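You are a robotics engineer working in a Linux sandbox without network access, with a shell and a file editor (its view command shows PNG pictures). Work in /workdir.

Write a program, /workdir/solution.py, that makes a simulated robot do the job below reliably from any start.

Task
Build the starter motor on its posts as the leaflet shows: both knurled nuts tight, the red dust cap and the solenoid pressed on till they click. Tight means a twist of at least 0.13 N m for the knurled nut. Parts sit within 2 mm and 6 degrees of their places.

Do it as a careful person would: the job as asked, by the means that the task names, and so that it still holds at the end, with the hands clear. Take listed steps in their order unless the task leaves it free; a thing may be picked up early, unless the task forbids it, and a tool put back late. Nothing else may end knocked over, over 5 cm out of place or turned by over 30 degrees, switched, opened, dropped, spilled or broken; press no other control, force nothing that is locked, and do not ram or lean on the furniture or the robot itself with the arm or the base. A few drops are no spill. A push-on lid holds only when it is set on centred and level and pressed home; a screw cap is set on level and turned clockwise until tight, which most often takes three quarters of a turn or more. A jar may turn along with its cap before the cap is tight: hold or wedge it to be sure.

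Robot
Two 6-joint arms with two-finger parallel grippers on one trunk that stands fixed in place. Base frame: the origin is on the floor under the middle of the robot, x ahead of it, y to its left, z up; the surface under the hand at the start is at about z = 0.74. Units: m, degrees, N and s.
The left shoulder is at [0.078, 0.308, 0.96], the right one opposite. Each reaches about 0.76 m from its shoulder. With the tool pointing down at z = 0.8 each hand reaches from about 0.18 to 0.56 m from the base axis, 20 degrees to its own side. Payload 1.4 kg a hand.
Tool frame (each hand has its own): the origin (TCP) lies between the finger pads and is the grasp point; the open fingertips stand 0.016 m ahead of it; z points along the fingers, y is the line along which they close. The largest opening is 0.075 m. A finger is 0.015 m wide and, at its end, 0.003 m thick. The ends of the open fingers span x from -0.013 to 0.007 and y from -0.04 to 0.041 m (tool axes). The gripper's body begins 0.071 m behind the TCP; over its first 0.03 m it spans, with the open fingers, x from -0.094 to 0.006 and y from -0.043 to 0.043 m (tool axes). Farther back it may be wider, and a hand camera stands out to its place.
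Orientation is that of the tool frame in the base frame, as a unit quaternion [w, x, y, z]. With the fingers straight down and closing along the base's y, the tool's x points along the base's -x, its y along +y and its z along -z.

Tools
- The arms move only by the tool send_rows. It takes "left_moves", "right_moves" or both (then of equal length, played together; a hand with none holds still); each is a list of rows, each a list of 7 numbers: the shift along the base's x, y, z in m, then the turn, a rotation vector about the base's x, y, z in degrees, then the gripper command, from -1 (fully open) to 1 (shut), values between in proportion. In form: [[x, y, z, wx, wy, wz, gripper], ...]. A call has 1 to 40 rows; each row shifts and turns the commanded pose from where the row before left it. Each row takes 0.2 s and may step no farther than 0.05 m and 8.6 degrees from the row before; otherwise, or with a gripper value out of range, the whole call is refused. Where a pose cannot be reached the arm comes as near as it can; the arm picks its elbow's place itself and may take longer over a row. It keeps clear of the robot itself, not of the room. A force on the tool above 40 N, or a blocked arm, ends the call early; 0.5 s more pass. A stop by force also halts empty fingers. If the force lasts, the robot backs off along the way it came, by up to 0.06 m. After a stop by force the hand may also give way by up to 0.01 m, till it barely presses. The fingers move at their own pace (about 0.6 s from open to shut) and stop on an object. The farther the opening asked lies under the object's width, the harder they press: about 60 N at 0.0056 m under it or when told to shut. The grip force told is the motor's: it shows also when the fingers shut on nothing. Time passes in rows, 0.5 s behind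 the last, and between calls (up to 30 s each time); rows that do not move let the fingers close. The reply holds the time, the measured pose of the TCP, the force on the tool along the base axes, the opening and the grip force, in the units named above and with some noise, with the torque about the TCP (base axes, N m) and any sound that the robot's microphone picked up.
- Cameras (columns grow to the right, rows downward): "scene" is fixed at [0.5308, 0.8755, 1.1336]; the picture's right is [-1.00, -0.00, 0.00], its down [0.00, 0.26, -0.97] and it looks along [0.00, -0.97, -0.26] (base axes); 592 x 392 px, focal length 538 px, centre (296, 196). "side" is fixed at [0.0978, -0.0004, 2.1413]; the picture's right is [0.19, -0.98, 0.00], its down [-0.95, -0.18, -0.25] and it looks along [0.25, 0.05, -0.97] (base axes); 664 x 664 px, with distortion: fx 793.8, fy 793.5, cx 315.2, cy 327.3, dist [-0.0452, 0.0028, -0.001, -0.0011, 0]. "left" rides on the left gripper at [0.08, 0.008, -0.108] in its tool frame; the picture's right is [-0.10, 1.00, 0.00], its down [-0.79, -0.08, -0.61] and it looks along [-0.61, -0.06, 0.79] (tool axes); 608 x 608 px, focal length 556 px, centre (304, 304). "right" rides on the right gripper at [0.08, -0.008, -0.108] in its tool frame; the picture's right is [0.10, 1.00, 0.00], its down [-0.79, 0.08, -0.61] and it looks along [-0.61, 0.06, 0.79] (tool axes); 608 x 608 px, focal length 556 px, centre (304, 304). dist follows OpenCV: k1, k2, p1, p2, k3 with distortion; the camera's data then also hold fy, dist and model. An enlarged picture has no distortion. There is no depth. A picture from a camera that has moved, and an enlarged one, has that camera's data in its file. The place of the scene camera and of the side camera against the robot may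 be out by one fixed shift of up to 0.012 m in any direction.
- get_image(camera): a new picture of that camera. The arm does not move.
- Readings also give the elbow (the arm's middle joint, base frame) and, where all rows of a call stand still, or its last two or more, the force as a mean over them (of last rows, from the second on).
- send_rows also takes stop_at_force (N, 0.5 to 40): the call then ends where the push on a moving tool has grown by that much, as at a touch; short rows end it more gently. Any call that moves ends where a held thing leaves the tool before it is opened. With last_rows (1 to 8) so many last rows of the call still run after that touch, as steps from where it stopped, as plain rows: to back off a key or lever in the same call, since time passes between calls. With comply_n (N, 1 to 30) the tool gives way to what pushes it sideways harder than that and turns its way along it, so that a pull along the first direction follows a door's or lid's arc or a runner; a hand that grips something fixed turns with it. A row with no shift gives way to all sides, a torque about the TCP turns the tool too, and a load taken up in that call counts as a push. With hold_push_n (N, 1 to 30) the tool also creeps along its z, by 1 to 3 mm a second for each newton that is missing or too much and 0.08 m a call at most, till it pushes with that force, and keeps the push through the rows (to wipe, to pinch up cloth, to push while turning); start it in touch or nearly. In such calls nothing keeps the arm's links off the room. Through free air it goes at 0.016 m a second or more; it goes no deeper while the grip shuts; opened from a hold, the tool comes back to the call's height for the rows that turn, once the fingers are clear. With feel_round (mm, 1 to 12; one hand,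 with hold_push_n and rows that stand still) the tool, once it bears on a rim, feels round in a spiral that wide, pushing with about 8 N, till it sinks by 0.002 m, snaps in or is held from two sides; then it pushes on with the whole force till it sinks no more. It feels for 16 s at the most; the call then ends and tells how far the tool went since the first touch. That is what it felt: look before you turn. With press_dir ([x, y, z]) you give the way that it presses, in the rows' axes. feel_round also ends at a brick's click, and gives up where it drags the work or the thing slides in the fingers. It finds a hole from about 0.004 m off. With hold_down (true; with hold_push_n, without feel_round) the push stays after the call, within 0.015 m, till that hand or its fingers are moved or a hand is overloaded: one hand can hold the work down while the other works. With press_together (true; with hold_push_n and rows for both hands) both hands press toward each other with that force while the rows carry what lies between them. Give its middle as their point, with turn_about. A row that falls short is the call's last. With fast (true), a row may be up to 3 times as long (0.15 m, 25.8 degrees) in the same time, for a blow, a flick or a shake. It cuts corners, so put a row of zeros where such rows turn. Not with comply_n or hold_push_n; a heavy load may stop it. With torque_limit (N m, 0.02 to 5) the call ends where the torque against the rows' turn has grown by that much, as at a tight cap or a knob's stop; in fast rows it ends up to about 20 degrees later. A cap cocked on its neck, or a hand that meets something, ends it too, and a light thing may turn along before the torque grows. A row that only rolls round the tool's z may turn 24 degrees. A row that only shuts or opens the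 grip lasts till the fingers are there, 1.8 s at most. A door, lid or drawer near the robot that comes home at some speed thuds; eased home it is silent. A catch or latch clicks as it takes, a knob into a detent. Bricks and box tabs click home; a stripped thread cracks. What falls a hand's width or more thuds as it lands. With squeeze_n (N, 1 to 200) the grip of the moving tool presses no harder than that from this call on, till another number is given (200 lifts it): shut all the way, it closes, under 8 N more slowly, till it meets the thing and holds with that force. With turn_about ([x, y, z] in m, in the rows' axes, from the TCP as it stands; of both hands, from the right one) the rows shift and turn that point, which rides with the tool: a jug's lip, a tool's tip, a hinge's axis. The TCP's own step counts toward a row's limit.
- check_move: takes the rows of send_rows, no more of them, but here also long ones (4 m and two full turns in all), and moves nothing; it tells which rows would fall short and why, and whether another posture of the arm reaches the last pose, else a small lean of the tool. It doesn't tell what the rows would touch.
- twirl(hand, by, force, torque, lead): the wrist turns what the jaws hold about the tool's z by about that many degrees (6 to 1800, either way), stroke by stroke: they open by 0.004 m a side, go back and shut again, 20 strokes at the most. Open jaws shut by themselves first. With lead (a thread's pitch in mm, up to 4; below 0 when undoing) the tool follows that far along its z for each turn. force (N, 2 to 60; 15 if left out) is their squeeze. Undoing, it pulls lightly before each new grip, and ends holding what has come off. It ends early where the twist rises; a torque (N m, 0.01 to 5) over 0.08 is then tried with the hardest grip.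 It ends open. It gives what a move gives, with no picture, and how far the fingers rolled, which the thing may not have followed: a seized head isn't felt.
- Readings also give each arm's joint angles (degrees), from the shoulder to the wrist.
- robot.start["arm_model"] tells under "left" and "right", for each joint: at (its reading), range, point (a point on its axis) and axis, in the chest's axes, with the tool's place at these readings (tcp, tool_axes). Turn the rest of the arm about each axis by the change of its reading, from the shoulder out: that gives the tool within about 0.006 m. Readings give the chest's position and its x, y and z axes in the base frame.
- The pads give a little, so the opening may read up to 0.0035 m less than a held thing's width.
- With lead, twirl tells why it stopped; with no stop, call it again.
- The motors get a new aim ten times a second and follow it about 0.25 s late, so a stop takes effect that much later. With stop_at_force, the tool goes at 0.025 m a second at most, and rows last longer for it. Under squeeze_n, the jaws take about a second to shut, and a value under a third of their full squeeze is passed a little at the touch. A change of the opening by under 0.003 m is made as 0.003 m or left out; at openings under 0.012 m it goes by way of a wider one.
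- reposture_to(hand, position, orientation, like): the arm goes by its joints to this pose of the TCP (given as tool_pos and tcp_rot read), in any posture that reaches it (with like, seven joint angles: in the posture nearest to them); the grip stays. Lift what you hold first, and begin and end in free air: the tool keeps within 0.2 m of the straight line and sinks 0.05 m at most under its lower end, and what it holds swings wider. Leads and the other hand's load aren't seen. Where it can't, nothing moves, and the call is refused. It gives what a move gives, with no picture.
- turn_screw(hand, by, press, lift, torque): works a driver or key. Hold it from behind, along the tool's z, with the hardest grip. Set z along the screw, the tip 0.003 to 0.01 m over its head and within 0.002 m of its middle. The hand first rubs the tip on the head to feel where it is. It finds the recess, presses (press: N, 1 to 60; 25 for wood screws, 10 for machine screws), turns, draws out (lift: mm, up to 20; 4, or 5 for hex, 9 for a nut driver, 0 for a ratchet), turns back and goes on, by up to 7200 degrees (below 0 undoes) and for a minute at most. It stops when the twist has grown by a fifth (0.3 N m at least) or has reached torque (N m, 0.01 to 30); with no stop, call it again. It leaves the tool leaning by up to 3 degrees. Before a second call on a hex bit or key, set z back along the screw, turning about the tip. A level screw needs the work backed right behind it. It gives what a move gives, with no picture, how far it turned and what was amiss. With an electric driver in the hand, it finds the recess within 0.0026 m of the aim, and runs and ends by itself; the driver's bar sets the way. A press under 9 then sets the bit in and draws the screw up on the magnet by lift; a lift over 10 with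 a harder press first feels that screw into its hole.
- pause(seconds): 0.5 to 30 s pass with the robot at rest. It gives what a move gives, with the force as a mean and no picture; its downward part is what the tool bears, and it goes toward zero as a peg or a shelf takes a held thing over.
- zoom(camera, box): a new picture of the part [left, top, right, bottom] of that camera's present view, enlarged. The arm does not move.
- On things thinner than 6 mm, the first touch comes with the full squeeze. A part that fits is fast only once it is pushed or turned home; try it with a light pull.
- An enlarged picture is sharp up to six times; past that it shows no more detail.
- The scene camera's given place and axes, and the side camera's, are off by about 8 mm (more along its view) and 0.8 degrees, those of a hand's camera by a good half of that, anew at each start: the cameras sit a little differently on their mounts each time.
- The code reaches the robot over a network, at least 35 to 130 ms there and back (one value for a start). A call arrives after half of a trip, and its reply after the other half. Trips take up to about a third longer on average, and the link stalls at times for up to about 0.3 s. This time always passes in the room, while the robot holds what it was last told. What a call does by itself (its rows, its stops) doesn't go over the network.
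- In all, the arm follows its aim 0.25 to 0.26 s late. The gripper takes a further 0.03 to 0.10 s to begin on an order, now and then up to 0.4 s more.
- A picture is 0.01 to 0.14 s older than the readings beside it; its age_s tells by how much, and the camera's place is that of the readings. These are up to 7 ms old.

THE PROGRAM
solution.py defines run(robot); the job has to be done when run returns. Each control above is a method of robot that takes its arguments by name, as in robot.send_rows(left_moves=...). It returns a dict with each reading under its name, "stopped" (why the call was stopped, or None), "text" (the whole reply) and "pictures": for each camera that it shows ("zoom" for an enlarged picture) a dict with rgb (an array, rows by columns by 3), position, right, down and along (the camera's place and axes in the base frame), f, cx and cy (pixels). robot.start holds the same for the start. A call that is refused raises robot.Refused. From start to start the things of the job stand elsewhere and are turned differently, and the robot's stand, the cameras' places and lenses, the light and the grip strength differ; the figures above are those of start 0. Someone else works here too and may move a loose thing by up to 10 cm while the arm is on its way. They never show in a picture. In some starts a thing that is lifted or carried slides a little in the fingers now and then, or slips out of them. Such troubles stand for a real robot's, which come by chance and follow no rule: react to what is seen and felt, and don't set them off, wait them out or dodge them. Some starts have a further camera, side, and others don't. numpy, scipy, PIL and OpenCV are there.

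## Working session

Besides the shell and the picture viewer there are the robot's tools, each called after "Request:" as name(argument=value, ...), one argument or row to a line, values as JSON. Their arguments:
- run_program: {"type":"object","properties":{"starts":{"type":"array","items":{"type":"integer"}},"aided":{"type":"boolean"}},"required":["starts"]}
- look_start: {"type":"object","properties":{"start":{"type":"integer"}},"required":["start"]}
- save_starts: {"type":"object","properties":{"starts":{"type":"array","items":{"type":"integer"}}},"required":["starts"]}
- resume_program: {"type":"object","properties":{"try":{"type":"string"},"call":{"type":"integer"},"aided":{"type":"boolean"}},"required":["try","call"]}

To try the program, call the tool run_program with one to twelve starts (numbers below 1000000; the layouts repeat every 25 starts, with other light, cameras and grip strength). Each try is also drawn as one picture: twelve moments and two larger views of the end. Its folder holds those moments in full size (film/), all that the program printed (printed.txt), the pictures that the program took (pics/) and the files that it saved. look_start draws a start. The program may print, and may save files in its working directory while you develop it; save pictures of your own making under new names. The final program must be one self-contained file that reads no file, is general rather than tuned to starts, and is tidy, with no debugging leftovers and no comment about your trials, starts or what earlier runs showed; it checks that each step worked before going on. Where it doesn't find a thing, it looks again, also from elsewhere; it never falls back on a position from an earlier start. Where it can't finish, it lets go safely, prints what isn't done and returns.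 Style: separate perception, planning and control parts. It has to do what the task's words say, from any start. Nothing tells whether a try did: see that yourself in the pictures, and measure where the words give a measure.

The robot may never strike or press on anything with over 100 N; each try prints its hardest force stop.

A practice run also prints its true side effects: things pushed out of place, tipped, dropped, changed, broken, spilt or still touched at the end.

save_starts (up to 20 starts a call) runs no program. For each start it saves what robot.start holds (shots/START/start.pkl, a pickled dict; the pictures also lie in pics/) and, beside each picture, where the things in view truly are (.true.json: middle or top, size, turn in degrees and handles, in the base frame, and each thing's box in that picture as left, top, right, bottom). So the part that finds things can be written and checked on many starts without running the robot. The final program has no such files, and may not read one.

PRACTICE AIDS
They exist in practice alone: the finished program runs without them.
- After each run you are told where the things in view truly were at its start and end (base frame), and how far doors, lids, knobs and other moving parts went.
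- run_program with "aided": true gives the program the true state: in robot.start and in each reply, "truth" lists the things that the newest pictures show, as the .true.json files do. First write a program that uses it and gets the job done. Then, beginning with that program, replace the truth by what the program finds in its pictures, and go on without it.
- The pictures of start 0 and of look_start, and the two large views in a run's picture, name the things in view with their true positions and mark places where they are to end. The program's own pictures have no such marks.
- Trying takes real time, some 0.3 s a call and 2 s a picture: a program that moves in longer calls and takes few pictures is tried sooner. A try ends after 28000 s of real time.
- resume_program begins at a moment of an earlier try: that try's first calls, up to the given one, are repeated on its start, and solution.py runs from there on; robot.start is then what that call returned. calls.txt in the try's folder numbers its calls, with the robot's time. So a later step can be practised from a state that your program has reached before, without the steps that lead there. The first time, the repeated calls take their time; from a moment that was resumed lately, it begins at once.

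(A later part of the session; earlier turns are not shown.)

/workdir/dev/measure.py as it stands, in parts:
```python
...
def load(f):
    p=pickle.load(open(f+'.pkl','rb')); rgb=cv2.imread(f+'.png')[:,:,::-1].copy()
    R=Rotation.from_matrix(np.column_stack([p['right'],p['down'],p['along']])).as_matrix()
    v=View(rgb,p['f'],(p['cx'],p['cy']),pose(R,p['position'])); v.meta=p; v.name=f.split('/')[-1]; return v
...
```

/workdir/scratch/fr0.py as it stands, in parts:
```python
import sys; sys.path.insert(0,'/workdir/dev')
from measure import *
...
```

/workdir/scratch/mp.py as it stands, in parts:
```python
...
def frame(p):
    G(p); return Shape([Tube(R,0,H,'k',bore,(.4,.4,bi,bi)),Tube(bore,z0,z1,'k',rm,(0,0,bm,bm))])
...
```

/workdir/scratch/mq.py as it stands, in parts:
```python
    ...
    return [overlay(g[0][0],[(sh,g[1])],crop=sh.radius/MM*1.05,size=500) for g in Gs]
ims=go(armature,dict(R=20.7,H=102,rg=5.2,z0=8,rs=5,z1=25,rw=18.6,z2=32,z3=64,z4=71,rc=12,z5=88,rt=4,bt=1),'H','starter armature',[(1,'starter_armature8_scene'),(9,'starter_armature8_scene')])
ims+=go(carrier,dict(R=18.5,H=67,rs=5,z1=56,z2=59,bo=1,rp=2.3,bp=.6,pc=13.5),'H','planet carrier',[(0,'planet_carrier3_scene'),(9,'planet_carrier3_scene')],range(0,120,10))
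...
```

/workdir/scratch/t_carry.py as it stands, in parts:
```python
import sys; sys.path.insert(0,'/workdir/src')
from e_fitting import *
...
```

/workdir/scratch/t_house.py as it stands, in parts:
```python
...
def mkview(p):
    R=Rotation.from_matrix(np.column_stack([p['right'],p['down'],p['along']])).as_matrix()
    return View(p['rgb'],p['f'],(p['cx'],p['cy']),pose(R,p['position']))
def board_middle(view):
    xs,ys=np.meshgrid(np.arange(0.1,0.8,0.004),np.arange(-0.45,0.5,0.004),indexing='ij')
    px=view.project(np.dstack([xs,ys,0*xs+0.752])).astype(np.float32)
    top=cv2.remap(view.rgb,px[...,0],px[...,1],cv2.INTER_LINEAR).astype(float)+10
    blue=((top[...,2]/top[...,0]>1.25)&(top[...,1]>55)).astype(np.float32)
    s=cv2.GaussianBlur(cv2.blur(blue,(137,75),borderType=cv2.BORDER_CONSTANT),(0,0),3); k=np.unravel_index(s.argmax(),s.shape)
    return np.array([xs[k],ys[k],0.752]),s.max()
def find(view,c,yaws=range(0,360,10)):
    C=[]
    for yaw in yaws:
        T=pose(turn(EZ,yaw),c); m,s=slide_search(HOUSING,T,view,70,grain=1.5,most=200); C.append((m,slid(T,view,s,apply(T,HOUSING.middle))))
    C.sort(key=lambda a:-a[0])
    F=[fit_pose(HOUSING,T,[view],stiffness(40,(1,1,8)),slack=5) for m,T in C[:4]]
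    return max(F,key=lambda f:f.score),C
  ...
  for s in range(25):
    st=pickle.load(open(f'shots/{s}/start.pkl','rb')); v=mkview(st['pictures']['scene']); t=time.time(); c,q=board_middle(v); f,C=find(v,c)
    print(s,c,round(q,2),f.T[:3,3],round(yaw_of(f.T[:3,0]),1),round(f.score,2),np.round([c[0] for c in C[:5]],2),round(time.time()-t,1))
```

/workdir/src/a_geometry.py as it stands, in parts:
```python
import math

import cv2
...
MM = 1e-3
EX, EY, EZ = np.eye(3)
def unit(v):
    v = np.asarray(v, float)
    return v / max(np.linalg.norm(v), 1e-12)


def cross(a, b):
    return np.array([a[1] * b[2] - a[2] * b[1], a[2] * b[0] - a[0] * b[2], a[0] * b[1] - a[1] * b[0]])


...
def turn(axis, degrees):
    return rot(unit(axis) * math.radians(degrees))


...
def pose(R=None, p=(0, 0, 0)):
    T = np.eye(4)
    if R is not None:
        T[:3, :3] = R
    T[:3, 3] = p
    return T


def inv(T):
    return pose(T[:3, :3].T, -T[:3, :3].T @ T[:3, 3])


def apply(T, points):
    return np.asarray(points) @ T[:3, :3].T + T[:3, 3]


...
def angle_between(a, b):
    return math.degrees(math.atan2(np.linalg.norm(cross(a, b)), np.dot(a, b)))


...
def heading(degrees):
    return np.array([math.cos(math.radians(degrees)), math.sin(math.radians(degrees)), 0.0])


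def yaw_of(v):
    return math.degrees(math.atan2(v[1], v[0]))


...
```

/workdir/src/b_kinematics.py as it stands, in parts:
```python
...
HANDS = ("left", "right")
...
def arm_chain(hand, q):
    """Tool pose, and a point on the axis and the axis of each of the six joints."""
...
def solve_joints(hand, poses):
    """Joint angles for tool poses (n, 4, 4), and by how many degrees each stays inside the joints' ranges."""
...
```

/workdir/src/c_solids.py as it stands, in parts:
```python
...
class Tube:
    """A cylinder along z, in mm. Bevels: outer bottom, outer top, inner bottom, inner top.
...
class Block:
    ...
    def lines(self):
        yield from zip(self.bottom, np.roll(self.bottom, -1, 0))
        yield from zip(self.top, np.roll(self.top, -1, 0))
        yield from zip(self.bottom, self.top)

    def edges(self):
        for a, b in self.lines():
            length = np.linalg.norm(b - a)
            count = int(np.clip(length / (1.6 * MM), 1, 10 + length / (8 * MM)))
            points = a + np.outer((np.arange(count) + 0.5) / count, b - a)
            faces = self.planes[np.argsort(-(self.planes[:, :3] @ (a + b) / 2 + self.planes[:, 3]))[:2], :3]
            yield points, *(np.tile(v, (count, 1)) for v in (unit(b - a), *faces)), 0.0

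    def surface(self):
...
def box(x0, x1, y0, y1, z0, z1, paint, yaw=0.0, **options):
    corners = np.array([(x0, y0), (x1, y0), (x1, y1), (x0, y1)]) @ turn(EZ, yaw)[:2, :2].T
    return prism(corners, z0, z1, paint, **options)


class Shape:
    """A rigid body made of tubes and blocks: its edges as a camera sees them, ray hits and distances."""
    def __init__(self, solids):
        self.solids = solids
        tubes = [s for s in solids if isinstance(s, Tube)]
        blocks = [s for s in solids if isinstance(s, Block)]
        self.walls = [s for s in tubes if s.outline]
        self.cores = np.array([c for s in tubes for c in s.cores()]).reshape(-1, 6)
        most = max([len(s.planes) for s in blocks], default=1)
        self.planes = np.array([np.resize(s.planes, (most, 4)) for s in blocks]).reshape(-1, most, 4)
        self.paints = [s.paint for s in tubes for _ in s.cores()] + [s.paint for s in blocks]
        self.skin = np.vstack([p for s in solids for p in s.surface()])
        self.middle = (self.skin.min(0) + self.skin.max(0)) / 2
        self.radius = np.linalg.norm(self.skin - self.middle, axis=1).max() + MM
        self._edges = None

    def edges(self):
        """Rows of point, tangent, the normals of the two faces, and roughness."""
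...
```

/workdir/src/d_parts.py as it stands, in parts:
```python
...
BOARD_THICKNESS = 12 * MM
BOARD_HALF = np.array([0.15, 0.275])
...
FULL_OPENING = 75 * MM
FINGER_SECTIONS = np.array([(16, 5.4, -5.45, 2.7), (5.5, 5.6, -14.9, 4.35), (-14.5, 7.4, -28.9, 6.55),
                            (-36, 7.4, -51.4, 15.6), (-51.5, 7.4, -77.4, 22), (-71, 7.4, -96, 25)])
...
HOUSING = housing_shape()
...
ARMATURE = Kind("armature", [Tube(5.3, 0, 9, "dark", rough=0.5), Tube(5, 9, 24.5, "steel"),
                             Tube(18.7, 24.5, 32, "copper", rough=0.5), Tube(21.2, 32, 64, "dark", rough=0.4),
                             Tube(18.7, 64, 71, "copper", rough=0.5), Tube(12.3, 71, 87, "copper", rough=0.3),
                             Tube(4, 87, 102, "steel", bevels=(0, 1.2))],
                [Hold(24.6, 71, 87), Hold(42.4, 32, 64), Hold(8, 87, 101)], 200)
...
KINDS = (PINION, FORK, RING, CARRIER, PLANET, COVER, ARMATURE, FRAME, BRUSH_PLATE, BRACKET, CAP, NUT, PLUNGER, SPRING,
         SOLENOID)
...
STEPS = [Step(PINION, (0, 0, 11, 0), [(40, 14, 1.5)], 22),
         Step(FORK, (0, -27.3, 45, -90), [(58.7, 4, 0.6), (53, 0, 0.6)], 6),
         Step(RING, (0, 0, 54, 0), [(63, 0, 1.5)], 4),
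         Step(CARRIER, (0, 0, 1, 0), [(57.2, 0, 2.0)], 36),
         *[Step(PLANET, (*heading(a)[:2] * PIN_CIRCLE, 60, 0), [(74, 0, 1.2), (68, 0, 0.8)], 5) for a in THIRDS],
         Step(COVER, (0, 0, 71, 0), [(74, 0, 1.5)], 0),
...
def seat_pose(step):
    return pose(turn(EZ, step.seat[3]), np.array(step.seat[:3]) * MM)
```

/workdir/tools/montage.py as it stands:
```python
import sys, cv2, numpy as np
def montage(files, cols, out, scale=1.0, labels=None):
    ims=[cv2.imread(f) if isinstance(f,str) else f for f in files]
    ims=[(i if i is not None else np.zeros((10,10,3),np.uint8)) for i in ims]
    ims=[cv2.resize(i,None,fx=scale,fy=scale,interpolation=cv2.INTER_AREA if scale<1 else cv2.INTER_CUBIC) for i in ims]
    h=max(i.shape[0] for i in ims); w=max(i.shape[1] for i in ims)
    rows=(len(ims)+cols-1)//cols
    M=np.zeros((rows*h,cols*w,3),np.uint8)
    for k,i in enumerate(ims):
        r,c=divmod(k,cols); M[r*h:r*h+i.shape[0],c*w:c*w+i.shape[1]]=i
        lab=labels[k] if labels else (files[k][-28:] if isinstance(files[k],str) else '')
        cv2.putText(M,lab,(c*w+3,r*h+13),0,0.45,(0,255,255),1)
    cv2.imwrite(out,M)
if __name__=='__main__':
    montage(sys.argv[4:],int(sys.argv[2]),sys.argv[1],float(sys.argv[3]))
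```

View /workdir/scratch/m1.png

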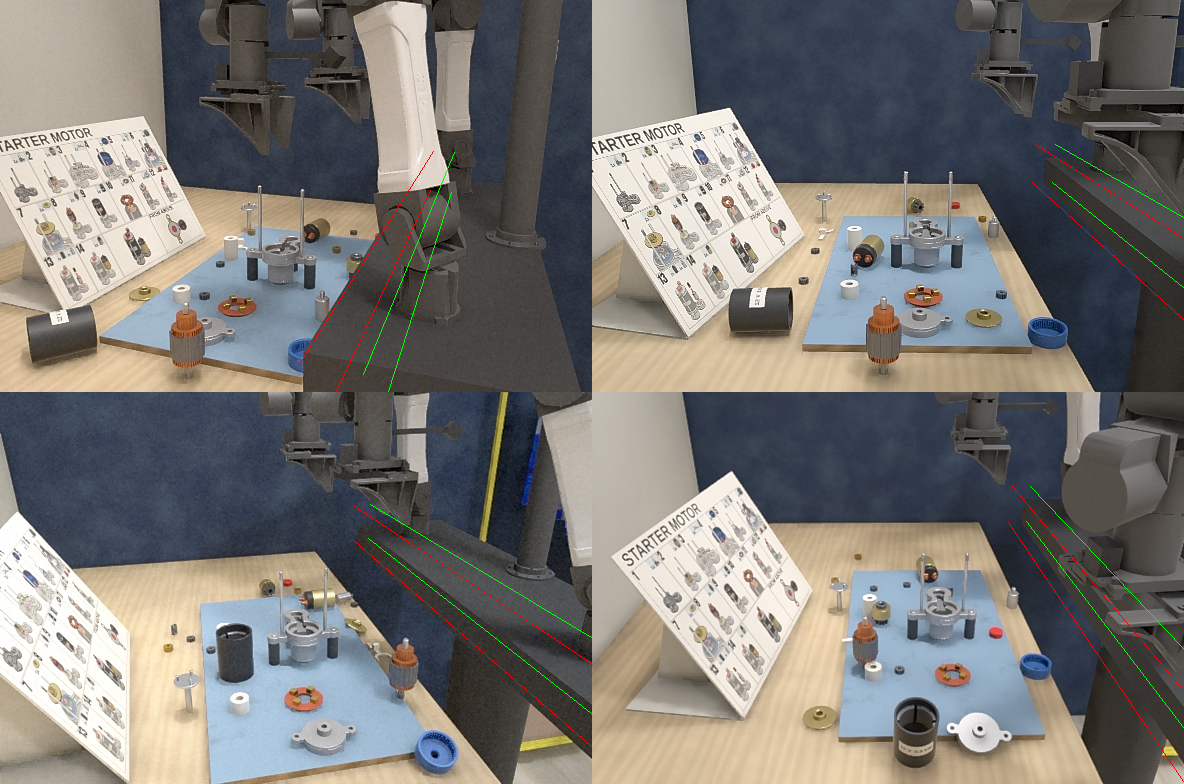

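```bash
cd /workdir
cat > src/g_world.py <<'E'
from b_kinematics import *
from d_parts import *

ROOMY = 14 * MM
MOUNT = Shape([box(20, 130, -420, 420, 780, 838, "black")]
              + [Tube(65, 838, 1010, "black", at=(60, k * 300)) for k in (-1, 1)])


class Thing:
    """A part, where it was last seen."""

    def __init__(self, kind, T, score=1.0):
        self.kind, self.T, self.score = kind, T, score

    @property
    def body(self):
        return self.kind.shape, self.T

    @property
    def middle(self):
        return apply(self.T, self.kind.shape.middle)


class World:
    """What is known of the work place, in the base frame."""

    def __init__(self, bench):
        self.bench, self.board = bench, bench[:2, 3].copy()
        self.loose, self.built, self.fixtures = [], [], []

    @property
    def board_top(self):
        return self.bench[2, 3]

    def on_board(self, points, beyond=0.0):
        return (np.abs((points[..., :2] - self.board) @ self.bench[:2, :2]) < BOARD_HALF + beyond).all(-1)

    def ground(self, points, beyond=0.0):
        return self.board_top - BOARD_THICKNESS * ~self.on_board(points, beyond)

    def motor(self):
        return [(HOUSING, self.bench)] + [(thing.kind.shape, self.bench @ thing.T) for thing in self.built]

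    def bodies(self, without=None):
        return self.motor() + [thing.body for thing in self.loose if thing is not without] + self.fixtures


def box_distance(*sides):
    outside = np.sqrt(sum(np.maximum(side, 0) ** 2 for side in sides))
    return outside + np.minimum(functools.reduce(np.maximum, sides), 0)


def gripper_distance(points, shut, opened):
    """Distance of points (tool frame) from the gripper, with all that its fingers sweep between two openings."""
    x, y, z = points[..., 0] / MM, np.abs(points[..., 1]) / MM, points[..., 2] / MM
    front, back, thick = (np.interp(z, FINGER_SECTIONS[::-1, 0], FINGER_SECTIONS[::-1, k]) for k in (1, 2, 3))
    finger = box_distance(np.maximum(x - front, 0.75 * (back - x)),
                          np.maximum(shut / MM / 2 - y, y - opened / MM / 2 - thick), np.abs(z + 27.5) - 43.5)
    body = box_distance(np.abs(x + 44) - 51, y - 46, np.abs(z + 85) - 15)
    motor = box_distance(np.hypot(x + 44, y) - 31, np.abs(z + 150) - 55)
    camera = np.minimum(box_distance(np.hypot(x - 87, z + 122) - 17, y - 22),
                        box_distance(np.abs(x - 30) - 50, y - 12, np.abs(z + 125) - 7))
    return np.minimum(np.minimum(finger, body), np.minimum(motor, camera)) * MM


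def finger_rims():
    """Points along the edges of the end of a finger, its pad at y = 0."""
    z = np.array([16, 13.5, 11, 8, 5.5, 1, -4, -9, -14.5, -25, -36, -51.5, -71])
    front, back, thick = (np.interp(z, FINGER_SECTIONS[::-1, 0], FINGER_SECTIONS[::-1, k]) for k in (1, 2, 3))
    return np.vstack([np.c_[x, y, z] for x in (front, back) for y in (0 * z, thick)] + [[0, 0, 16], [0, 2.7, 16]]) * MM


FINGER_RIMS = finger_rims()
BODY_CORNERS = np.array([(x, k * y, z) for k in (-1, 0, 1) for x, y, z in (
    (7, 46, -70), (-95, 46, -70), (-95, 46, -100), (89, 22, -105), (104, 22, -120), (85, 22, -139), (-44, 31, -200),
    (-75, 0, -200), (-13, 0, -200))]) * MM


def gripper_points(widths):
    """Corners and edges of the gripper at several openings, (n, m, 3)."""
    finger = FINGER_RIMS + np.multiply.outer(widths / 2, EY)[:, None]
    return np.concatenate([finger, finger * [1, -1, 1], np.broadcast_to(BODY_CORNERS, (len(widths), *BODY_CORNERS.shape))], 1)


def transformed(poses, points):
    return points @ poses[:, :3, :3].transpose(0, 2, 1) + poses[:, None, :3, 3]


def localized(poses, points):
    return (points - poses[:, None, :3, 3]) @ poses[:, :3, :3]


def ground_clearance(world, tools, opened):
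    points = transformed(tools, gripper_points(np.broadcast_to(opened, len(tools))))
    return (points[..., 2] - world.ground(points, 4 * MM)).min(1)


def clearance(tools, shut, opened, bodies, load=None, enough=ROOMY):
    """For each tool pose the least distance from the bodies, up to enough. load: shape and pose of what is held."""
    shut, opened = (np.broadcast_to(w, len(tools)) for w in (shut, opened))
    least = np.full(len(tools), enough)

    def distance(local, rows):
        d = gripper_distance(local, shut[rows, None], opened[rows, None])
        if load is not None:
            d = np.minimum(d, load[0].hull_distance(apply(inv(load[1]), local)))
        return d

    for shape, T in bodies:
        rows = np.flatnonzero(least > -MM)
        centres, radii, members = shape.clusters()
        near = distance(localized(tools[rows], apply(T, centres)), rows) < radii + least[rows, None]
        rows = rows[near.any(1)]
        if len(rows):
            points = apply(T, np.vstack([members[k] for k in np.flatnonzero(near.any(0))]))
            least[rows] = np.minimum(least[rows], distance(localized(tools[rows], points), rows).min(1))
            rows = rows[np.abs(least[rows] - 1.5 * MM) < 2.5 * MM]
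        if len(rows):
            rims = transformed(inv(T) @ tools[rows], gripper_points(opened[rows]))
            least[rows] = np.minimum(least[rows], shape.distance(rims.reshape(-1, 3)).reshape(len(rows), -1).min(1))
    return least


def arm_balls(hand, q):
    """Centres and radii of balls that cover an arm."""
    tool, joints, _ = arm_chain(hand, q)
    links = np.vstack([np.linspace(joints[1], joints[2], 4), np.linspace(joints[2], joints[3], 5)[1:], joints[4]])
    hand_balls = np.array([(-44, 0, -125, 45), (-70, 22, -80, 40), (-70, -22, -80, 40), (-15, 28, -72, 40),
                           (-15, -28, -72, 40), (30, 0, -125, 25), (87, 0, -122, 30), (-12, 26, -20, 32),
                           (-12, -26, -20, 32), (0, 0, 10, 40)]) * MM
    return np.vstack([links, apply(tool, hand_balls[:, :3])]), np.r_[np.full(len(links), 0.055), hand_balls[:, 3]]


def ball_gap(a, b):
    return (np.linalg.norm(a[0][:, None] - b[0], axis=2) - a[1][:, None] - b[1]).min()
E
python3 - <<'E'
s=open('/workdir/src/c_solids.py').read()
s=s.replace('''        self._edges = None

''','''        self.girth = np.hypot(self.skin[:, 0], self.skin[:, 1]).max()
        self.ends = self.skin[:, 2].min(), self.skin[:, 2].max()
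        self._edges = self._clusters = None

    def clusters(self):
        """The outer surface in patches: their middles, radii and points."""
        if self._clusters is None:
            outer = self.skin[self.distance(self.skin) > -0.5 * MM]
            cells = np.unique(np.floor(outer / max(self.radius / 5, 12 * MM)), axis=0, return_inverse=True)[1].ravel()
            members = [outer[cells == k] for k in range(cells.max() + 1)]
            centres = np.array([m.mean(0) for m in members])
            radii = np.array([np.linalg.norm(m - c, axis=1).max() for m, c in zip(members, centres)])
            self._clusters = centres, radii, members
        return self._clusters

    def hull_distance(self, points):
        """Distance from the cylinder about z that just holds the shape."""
        z = points[..., 2]
        across, along = np.hypot(points[..., 0], points[..., 1]) - self.girth, np.maximum(self.ends[0] - z, z - self.ends[1])
        return np.hypot(np.maximum(across, 0), np.maximum(along, 0)) + np.minimum(np.maximum(across, along), 0)

''',1)
s=s.replace('''        for a, b in self.lines():
            yield np.linspace(a, b, int(np.linalg.norm(b - a) / (5 * MM)) + 2)
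''','''        for a, b in self.lines():
            yield np.linspace(a, b, int(np.linalg.norm(b - a) / (5 * MM)) + 2)
        if len(self.top) == 4:
            a, b, c, d = self.top
            rows, columns = (int(np.linalg.norm(v) / (8 * MM)) + 2 for v in (d - a, b - a))
            yield np.linspace(np.linspace(a, d, rows), np.linspace(b, c, rows), columns)[1:-1, 1:-1].reshape(-1, 3)
''')
open('/workdir/src/c_solids.py','w').write(s)
s=open('/workdir/src/a_geometry.py').read()
s=s.replace('import math\n','import functools\nimport math\n')
open('/workdir/src/a_geometry.py','w').write(s)
E
cat > src/h_grasps.py <<'E'
from g_world import *

SPIN_STEP = 15
TYPICAL_SQUEEZE_COST = 0.3


def leaning_tool(azimuth, tilt):
    """Tool axes with the fingers leaning from straight down toward a heading, closing level."""
    z = heading(azimuth) * math.sin(math.radians(tilt)) - EZ * math.cos(math.radians(tilt))
    y = heading(azimuth + 90)
    return np.column_stack([cross(y, z), y, z])


def pad_contact(tool, hold):
    """Length (mm) and middle height of the line along which the pads touch a hold, allowing for a small miss."""
    heights = np.arange(hold.z0 + 0.25, hold.z1, 0.5)
    lengths = []
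    for miss in (-1.5, 1.5, 0):
        x, _, z = (apply(inv(tool), np.c_[0 * heights + hold.at[0] + miss, 0 * heights, heights] * MM) / MM).T
        front, back = (np.interp(z, FINGER_SECTIONS[::-1, 0], FINGER_SECTIONS[::-1, k]) for k in (1, 2))
        touching = (np.abs(z) < 16) & (x < front) & (x > np.maximum(back, -12))
        lengths.append(0.5 * touching.sum())
    return min(lengths), heights[touching].mean() if touching.any() else 0.0


class Grips:
    """All the ways to hold a kind of part: tool poses in its frame. Those of one group differ only by its symmetry."""

    def __init__(self, kind):
        rows, self.groups = [], 0
        for hold in kind.holds:
            span = hold.z1 - hold.z0
            heights = np.arange(hold.z0 - 4, hold.z1 + 6, 1.5) if span < 15 else np.linspace(hold.z0 + 4, hold.z1 - 4, 6)
            for tilt, depth in itertools.product(range(-170, 181, 10), (5, 13) if span > 11 else (5,)):
                R = leaning_tool(0, tilt)
                tools = np.array([pose(R, np.r_[hold.at, h] * MM - R[:, 2] * (16 - depth) * MM) for h in heights])
                for tool in tools:
                    length, height = pad_contact(tool, hold)
                    if length >= min(3.5, span - 0.8):
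                        cost = (1 + kind.grams / 80) * (2 / length - 0.08) + (0.15 if depth < 10 else 0)
                        self.add_turns(rows, kind, hold, tool, cost + 0.4 * bool(hold.at[1] and not hold.turns), height)
        self.tools, self.group, self.cost, self.width, self.contact = map(np.array, zip(*rows))

    def add_turns(self, rows, kind, hold, tool, cost, height):
        turns = np.array(hold.turns or range(0, 360, SPIN_STEP))
        tools = spins(turns) @ tool
        tried = slice(None) if kind.period else slice(1)
        width = hold.width * MM
        free = clearance(tools[tried], width + 2 * MM, width + 4 * MM, [(kind.shape, np.eye(4))], enough=MM) > 0.3 * MM
        classes = turns % kind.period if kind.period else 0 * turns
        classes = np.where(free, classes, -1)
        for same in set(classes.tolist()) - {-1}:
            for tool in tools[classes == same]:
                rows.append((tool, self.groups, cost, width, height * MM))
                if kind.flips:
                    flipped = pose(turn(EX, 180), EZ * kind.height) @ tool
                    rows.append((flipped, self.groups, cost, width, kind.height - height * MM))
            self.groups += 1


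def spins(turns):
    return np.array([pose(turn(EZ, a)) for a in turns.tolist()])


@functools.lru_cache(None)
def grips_of(kind):
    return Grips(kind)


def raised(tools, by):
    tools = np.array(tools)
    tools[..., :3, 3] += by
    return tools


def reach_cost(hand, tools):
    """How awkward tool poses are for an arm; infinite where it can't take them."""
    q, margin = solve_joints(hand, tools)
    cost = 2.0 / np.maximum(margin, 1) + 0.3 * (np.abs(q[:, 4] - 90) / 60) ** 2 + 0.1 * (q[:, 5] / 100) ** 2
    return np.where(margin > 4.5, cost, np.inf)


# How the hand comes to a part or leaves it: the grip used, how far above the pose the part is let go, the opening,
# and the straight way between the part and free air.
Access = namedtuple("Access", "cost index lift opening way")


class Site:
    """A pose of a part, and what each grip costs there. The costs are guesses until they have been checked."""

    def __init__(self, world, thing, T, step=None):
        self.world, self.thing, self.T, self.step = world, thing, T, step
        self.grips = grips_of(thing.kind)
        self.bodies = world.bodies(without=thing) + [(MOUNT, np.eye(4))]
        self.lifts = np.array([h for h in (0, 2, 4, 6, 10, 15, 22, 29, 36) if h <= (step.slide if step else 0)]) * MM
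        self.tools = T @ self.grips.tools
        self.checked = {}
        self.costs = {hand: self.guess(hand) for hand in HANDS}

    def guess(self, hand):
        tools, kind = self.tools, self.thing.kind
        cost = np.full(len(tools), np.inf)
        rows = np.flatnonzero((np.abs(tools[:, 2, 1]) < 0.55) & (tools[:, 2, 2] < 0.2))
        cost[rows] = reach_cost(hand, tools[rows])
        rows = np.flatnonzero(np.isfinite(cost))
        cost[rows] += 0.5 * reach_cost(hand, raised(tools[rows], EZ * self.headroom()))
        above_ground = ground_clearance(self.world, tools[rows], self.grips.width[rows] + 10 * MM)
        cost[rows] += np.where(above_ground > 1.4 * MM, 2 * MM / np.maximum(above_ground, MM) - 0.05, np.inf)
        lever = np.abs(self.grips.contact - kind.height / 2) * math.hypot(*self.T[:2, 2])
        return cost + 1.5 * np.abs(tools[:, 2, 1]) + lever * kind.grams * 0.2 + TYPICAL_SQUEEZE_COST

    def headroom(self):
        """How far the part has to rise to come free."""
        if self.step is None:
            return 30 * MM
        return (self.step.gates[0][0] - self.step.seat[2] + 15) * MM

    def best_of_groups(self, hand):
        best = np.full(self.grips.groups, np.inf)
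        np.minimum.at(best, self.grips.group, self.costs[hand])
        return best

    def check(self, hand, group):
        """The best access with a grip of a group, or None where checking it has made it dearer."""
        rows = np.flatnonzero((self.grips.group == group) & np.isfinite(self.costs[hand]))
        rows = rows[np.argsort(self.costs[hand][rows])]
        if (hand, rows[0]) in self.checked:
            return self.checked[hand, rows[0]]
        rows = np.array([k for k in rows[:8] if (hand, k) not in self.checked])
        widths = self.grips.width[rows]
        least = 1.0 * MM if self.step else 2.5 * MM
        margins = (2.0, 4.0) if self.step else (5.0, 9.0)
        best = {}
        for lift, margin in itertools.product(self.lifts[::-1], margins):
            live = np.array([(lift, margin) == (self.lifts[-1], margins[0]) or k in best for k in rows])
            openings = np.minimum(widths[live] + 2 * margin * MM, FULL_OPENING)
            room = clearance(raised(self.tools[rows[live]], EZ * lift), widths[live], openings, self.bodies, enough=8 * MM)
            for k, opening, space in zip(rows[live], openings, room):
                cost = least / max(space, 1e-4) * 1.5 + lift / MM * 0.04 + 0.1 * (margin == margins[0])
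                if space > least and (k not in best or cost < best[k][0]):
                    best[k] = cost, lift, opening
        for k in rows:
            way = self.way_out(hand, k, *best[k][1:]) if k in best else None
            self.costs[hand][k] += np.inf if way is None else best[k][0] - TYPICAL_SQUEEZE_COST
            self.checked[hand, k] = None if way is None else Access(self.costs[hand][k], k, *best[k][1:], way)
        return None

    def way_out(self, hand, index, lift, opening):
        """The shortest straight way that takes the open hand from the part into free air."""
        tool = raised(self.tools[index], EZ * lift)
        closing = tool[:3, 1]
        bodies = self.bodies + [(self.thing.kind.shape, self.T)]
        lengths = np.array([4, 10, 18, 28, 40, 55, 75, 100, 130]) * MM
        for direction in (unit(EZ - closing[2] * closing), -tool[:3, 2]):
            tools = raised(np.tile(tool, (len(lengths), 1, 1)), np.outer(lengths, direction))
            room = clearance(tools, opening, opening, bodies)
            good = (np.minimum.accumulate(room) > 0.7 * MM) & (np.minimum.accumulate(solve_joints(hand, tools)[1]) > 3)
            good &= (room > 10 * MM) & (lengths > 25 * MM)
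            if good.any():
                return direction * lengths[good.argmax()]
        return None


Transfer = namedtuple("Transfer", "cost hand source target take give")


def transfer_costs(source, target):
    style = np.zeros(source.grips.groups)
    style[source.grips.group] = source.grips.cost
    return np.array([style + source.best_of_groups(hand) + target.best_of_groups(hand) for hand in HANDS])


def best_transfer(source, target, at_most=np.inf):
    """The cheapest way to carry a part from one site to another in one grip."""
    while True:
        costs = transfer_costs(source, target)
        side, group = np.unravel_index(costs.argmin(), costs.shape)
        if not costs[side, group] < at_most:
            return None
        give = target.check(HANDS[side], group)
        take = give and source.check(HANDS[side], group)
        if take:
            return Transfer(costs[side, group], HANDS[side], source, target, take, give)
E
sed -i 's/^import functools$/import functools\nimport itertools/' src/a_geometry.py
cat > dev/layouts.py <<'E'
import sys,json,glob,pickle,time
sys.path.insert(0,'/workdir/src'); sys.path.insert(0,'/workdir/scratch'); sys.path.insert(0,'/workdir/dev')
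from h_grasps import *
np.set_printoptions(precision=3,suppress=True,linewidth=170)
BYNAME={k.name:k for k in KINDS}; BYNAME['starter armature']=ARMATURE
def truth(s):
    T={}
    for f in sorted(glob.glob(f'/workdir/shots/{s}/pics/*.true.json')):
        for t in json.load(open(f))['things']: T[(t['name'],tuple(t['centre']))]=t
    return list(T.values())
def rough_world(s,rng):
    import t_house
    try: H=pickle.load(open(f'/workdir/scratch/house_{s}.pkl','rb'))
    except OSError:
        st=pickle.load(open(f'/workdir/shots/{s}/start.pkl','rb')); v=t_house.mkview(st['pictures']['scene']); c,q=t_house.board_middle(v); f,C=t_house.find(v,c); H=(f.T,c); pickle.dump(H,open(f'/workdir/scratch/house_{s}.pkl','wb'))
    w=World(pose(p=[*H[0][:2,3],0.752])); w.board=H[1][:2]
    for t in truth(s):
        k=BYNAME.get(t['name'])
        if k is None: continue
        R=turn(heading(rng.uniform(0,360)),t['tilt'])@turn(EZ,t['yaw']); th=Thing(k,pose(R,np.array(t['centre'])-R@k.shape.middle))
        if t['tilt']==0 or t['tilt']>70:
            z=t['foot_top_z'][0]
        w.loose.append(th)
    return w
E
cat > scratch/t_plan.py <<'E'
import sys; sys.path.insert(0,'/workdir/dev')
from layouts import *
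for k in KINDS:
    t=time.time(); g=grips_of(k); print(k.name,len(g.tools),g.groups,'%.1fs'%(time.time()-t),end='; ')
print()
for s in map(int,sys.argv[1:]):
    w=rough_world(s,np.random.default_rng(s)); print('start',s,w.bench[:2,3])
    for st in STEPS:
        th=next((t for t in w.loose if t.kind is st.kind),None); t0=time.time()
        if th is not None:
            a=Site(w,th,th.T); b=Site(w,th,w.bench@seat_pose(st),st); t1=time.time(); tr=best_transfer(a,b)
            if tr:
                tool=b.tools[tr.give.index]; g=b.grips
                print('  %-16s at %s t%2.0f: %.2f %s w%.0f tilt %.0f cam az %.0f lift %.0f open %.0f way %s | %.2f %.2f %.2f  %.1f+%.1fs'%(st.kind.name,th.middle[:2],angle_between(th.T[:3,2],EZ),tr.cost,tr.hand,g.width[tr.give.index]/MM,math.degrees(math.atan2(-tool[2,0],-tool[2,2])),yaw_of(cross(EZ,tool[:3,1])),tr.give.lift/MM,tr.give.opening/MM,(tr.give.way/MM).round(),g.cost[tr.give.index],tr.take.cost,tr.give.cost,t1-t0,time.time()-t1))
            else: print('  %-16s at %s t%2.0f: NONE'%(st.kind.name,th.middle[:2],angle_between(th.T[:3,2],EZ)),[np.isfinite(x.costs[h]).sum() for x in (a,b) for h in HANDS],'%.1f+%.1fs'%(t1-t0,time.time()-t1))
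            w.loose.remove(th)
        w.built.append(Thing(st.kind,seat_pose(st)))
E
timeout 550 python3 scratch/t_plan.py 4
```

```text
pinion drive 11232 468 0.6s; shift fork 1141 1141 1.8s; ring gear 10368 432 1.0s; planet carrier 11616 3872 2.0s; planet gear 16992 354 0.4s; gear cover plate 792 33 0.3s; armature 16416 684 1.5s; field frame 10272 428 2.1s; brush plate 7128 1782 1.8s; end bracket 14510 7264 7.0s; dust cap 10224 426 0.4s; knurled nut 45984 958 1.2s; solenoid plunger 11880 495 0.7s; return spring 20736 432 0.5s; solenoid 10368 432 0.4s; 
start 4 [0.434 0.059]
  pinion drive     at [0.642 0.116] t 0: 3.00 right w22 tilt 60 cam az -105 lift 15 open 30 way [ 0.  0. 55.] | 0.79 1.01 1.20  0.1+2.5s
  shift fork       at [0.262 0.194] t 0: NONE [np.int64(216), np.int64(38), np.int64(159), np.int64(98)] 0.0+1.5s
  ring gear        at [0.277 0.296] t15: 2.66 left w52 tilt -40 cam az 30 lift 4 open 60 way [  0.   0. 130.] | 0.36 1.18 1.13  0.1+1.2s
  planet carrier   at [ 0.553 -0.292] t 0: 3.41 right w37 tilt 60 cam az -90 lift 29 open 45 way [  0.   0. 100.] | 1.10 0.56 1.75  0.1+11.0s
  planet gear      at [0.278 0.018] t 0: NONE [np.int64(48), np.int64(43), np.int64(2538), np.int64(1549)] 0.2+0.9s
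  planet gear      at [ 0.325 -0.051] t 0: NONE [np.int64(386), np.int64(431), np.int64(2646), np.int64(1673)] 0.1+0.9s
  planet gear      at [ 0.38  -0.315] t 0: NONE [np.int64(3), np.int64(442), np.int64(2900), np.int64(2033)] 0.1+0.5s
  gear cover plate at [0.339 0.131] t 0: 2.05 right w20 tilt 50 cam az -90 lift 0 open 24 way [ 0.  0. 28.] | 0.53 0.86 0.66  0.0+0.5s
  armature         at [0.531 0.155] t 0: 0.78 left w42 tilt 20 cam az 165 lift 0 open 50 way [ 0.  0. 55.] | -0.01 0.53 0.25  0.1+0.7s
  field frame      at [0.542 0.3  ] t 0: 0.70 left w60 tilt 30 cam az 150 lift 0 open 68 way [ 0.  0. 55.] | -0.02 0.51 0.22  0.1+0.5s
  brush plate      at [0.439 0.159] t 0: 1.78 left w47 tilt 10 cam az 135 lift 0 open 55 way [ 0.  0. 28.] | 0.54 0.78 0.46  0.0+0.2s
  end bracket      at [0.447 0.268] t 0: 1.47 left w20 tilt 20 cam az 120 lift 0 open 28 way [ 0.  0. 28.] | 0.51 0.63 0.33  0.1+0.5s
  knurled nut      at [ 0.435 -0.166] t 0: 1.62 left w18 tilt 50 cam az 150 lift 0 open 26 way [ 0.  0. 28.] | 0.53 0.82 0.27  0.3+1.0s
  knurled nut      at [0.282 0.118] t 0: 2.52 right w18 tilt -20 cam az -15 lift 0 open 26 way [ 0.  0. 28.] | 0.58 1.22 0.72  0.4+1.7s
  solenoid plunger at [ 0.27  -0.126] t 0: 1.10 left w22 tilt 10 cam az 105 lift 0 open 30 way [ 0.  0. 28.] | 0.07 0.67 0.37  0.1+0.7s
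  return spring    at [ 0.364 -0.142] t 0: 1.46 right w13 tilt 30 cam az -120 lift 4 open 21 way [ 0.  0. 28.] | 0.30 0.68 0.48  0.2+4.5s
```

```bash
cd /workdir && ls runs/009_start1/ph | grep -v full | grep png | tr '\n' ' '; python3 - <<'E'
import sys; sys.path.insert(0,'tools')
from montage import montage
import glob,cv2
fs=sorted(f for f in glob.glob('runs/009_start1/ph/*.png') if 'full' not in f)
sel=[f for f in fs if 'hous' in f][:4]+[f for f in fs if 'planet_gear4' in f][:1]+[f for f in fs if 'carrier' in f][:1]
montage([cv2.resize(cv2.imread(f),(560,560),interpolation=cv2.INTER_AREA) for f in sel],3,'scratch/m1.png')
E
```

```text
brush_plate10_left0.png brush_plate10_left1.png brush_plate10_left2.png cap_right0.png cap_right1.png cap_right2.png end_bracket11_left0.png end_bracket11_left1.png end_bracket11_left2.png field_frame9_left0.png field_frame9_left1.png field_frame9_left2.png gear_cover_plate7_left0.png gear_cover_plate7_left1.png gear_cover_plate7_left2.png housing_left0.png housing_left1.png housing_left2.png housing_left3.png housing_right0.png housing_right1.png housing_right2.png housing_right3.png housingb_left0.png housingb_left1.png housingb_left2.png housingb_left3.png housingb_right0.png housingb_right1.png housingb_right2.png housingb_right3.png knurled_nut14_right0.png knurled_nut14_right1.png knurled_nut14_right2.png pinion_drive0_right0.png pinion_drive0_right1.png pinion_drive0_right2.png planet_carrier3_right0.png planet_carrier3_right1.png planet_carrier3_right2.png planet_gear4_right0.png planet_gear4_right1.png planet_gear4_right2.png planet_gear5_right0.png planet_gear5_right1.png planet_gear5_right2.png return_spring13_right0.png return_spring13_right1.png return_spring13_right2.png ring_gear2_left0.png ring_gear2_left1.png ring_gear2_left2.png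 shift_fork1_left0.png shift_fork1_left1.png shift_fork1_left2.png solenoid_right0.png solenoid_right1.png solenoid_right2.png starter_armature8_right0.png starter_armature8_right1.png starter_armature8_right2.png 
```

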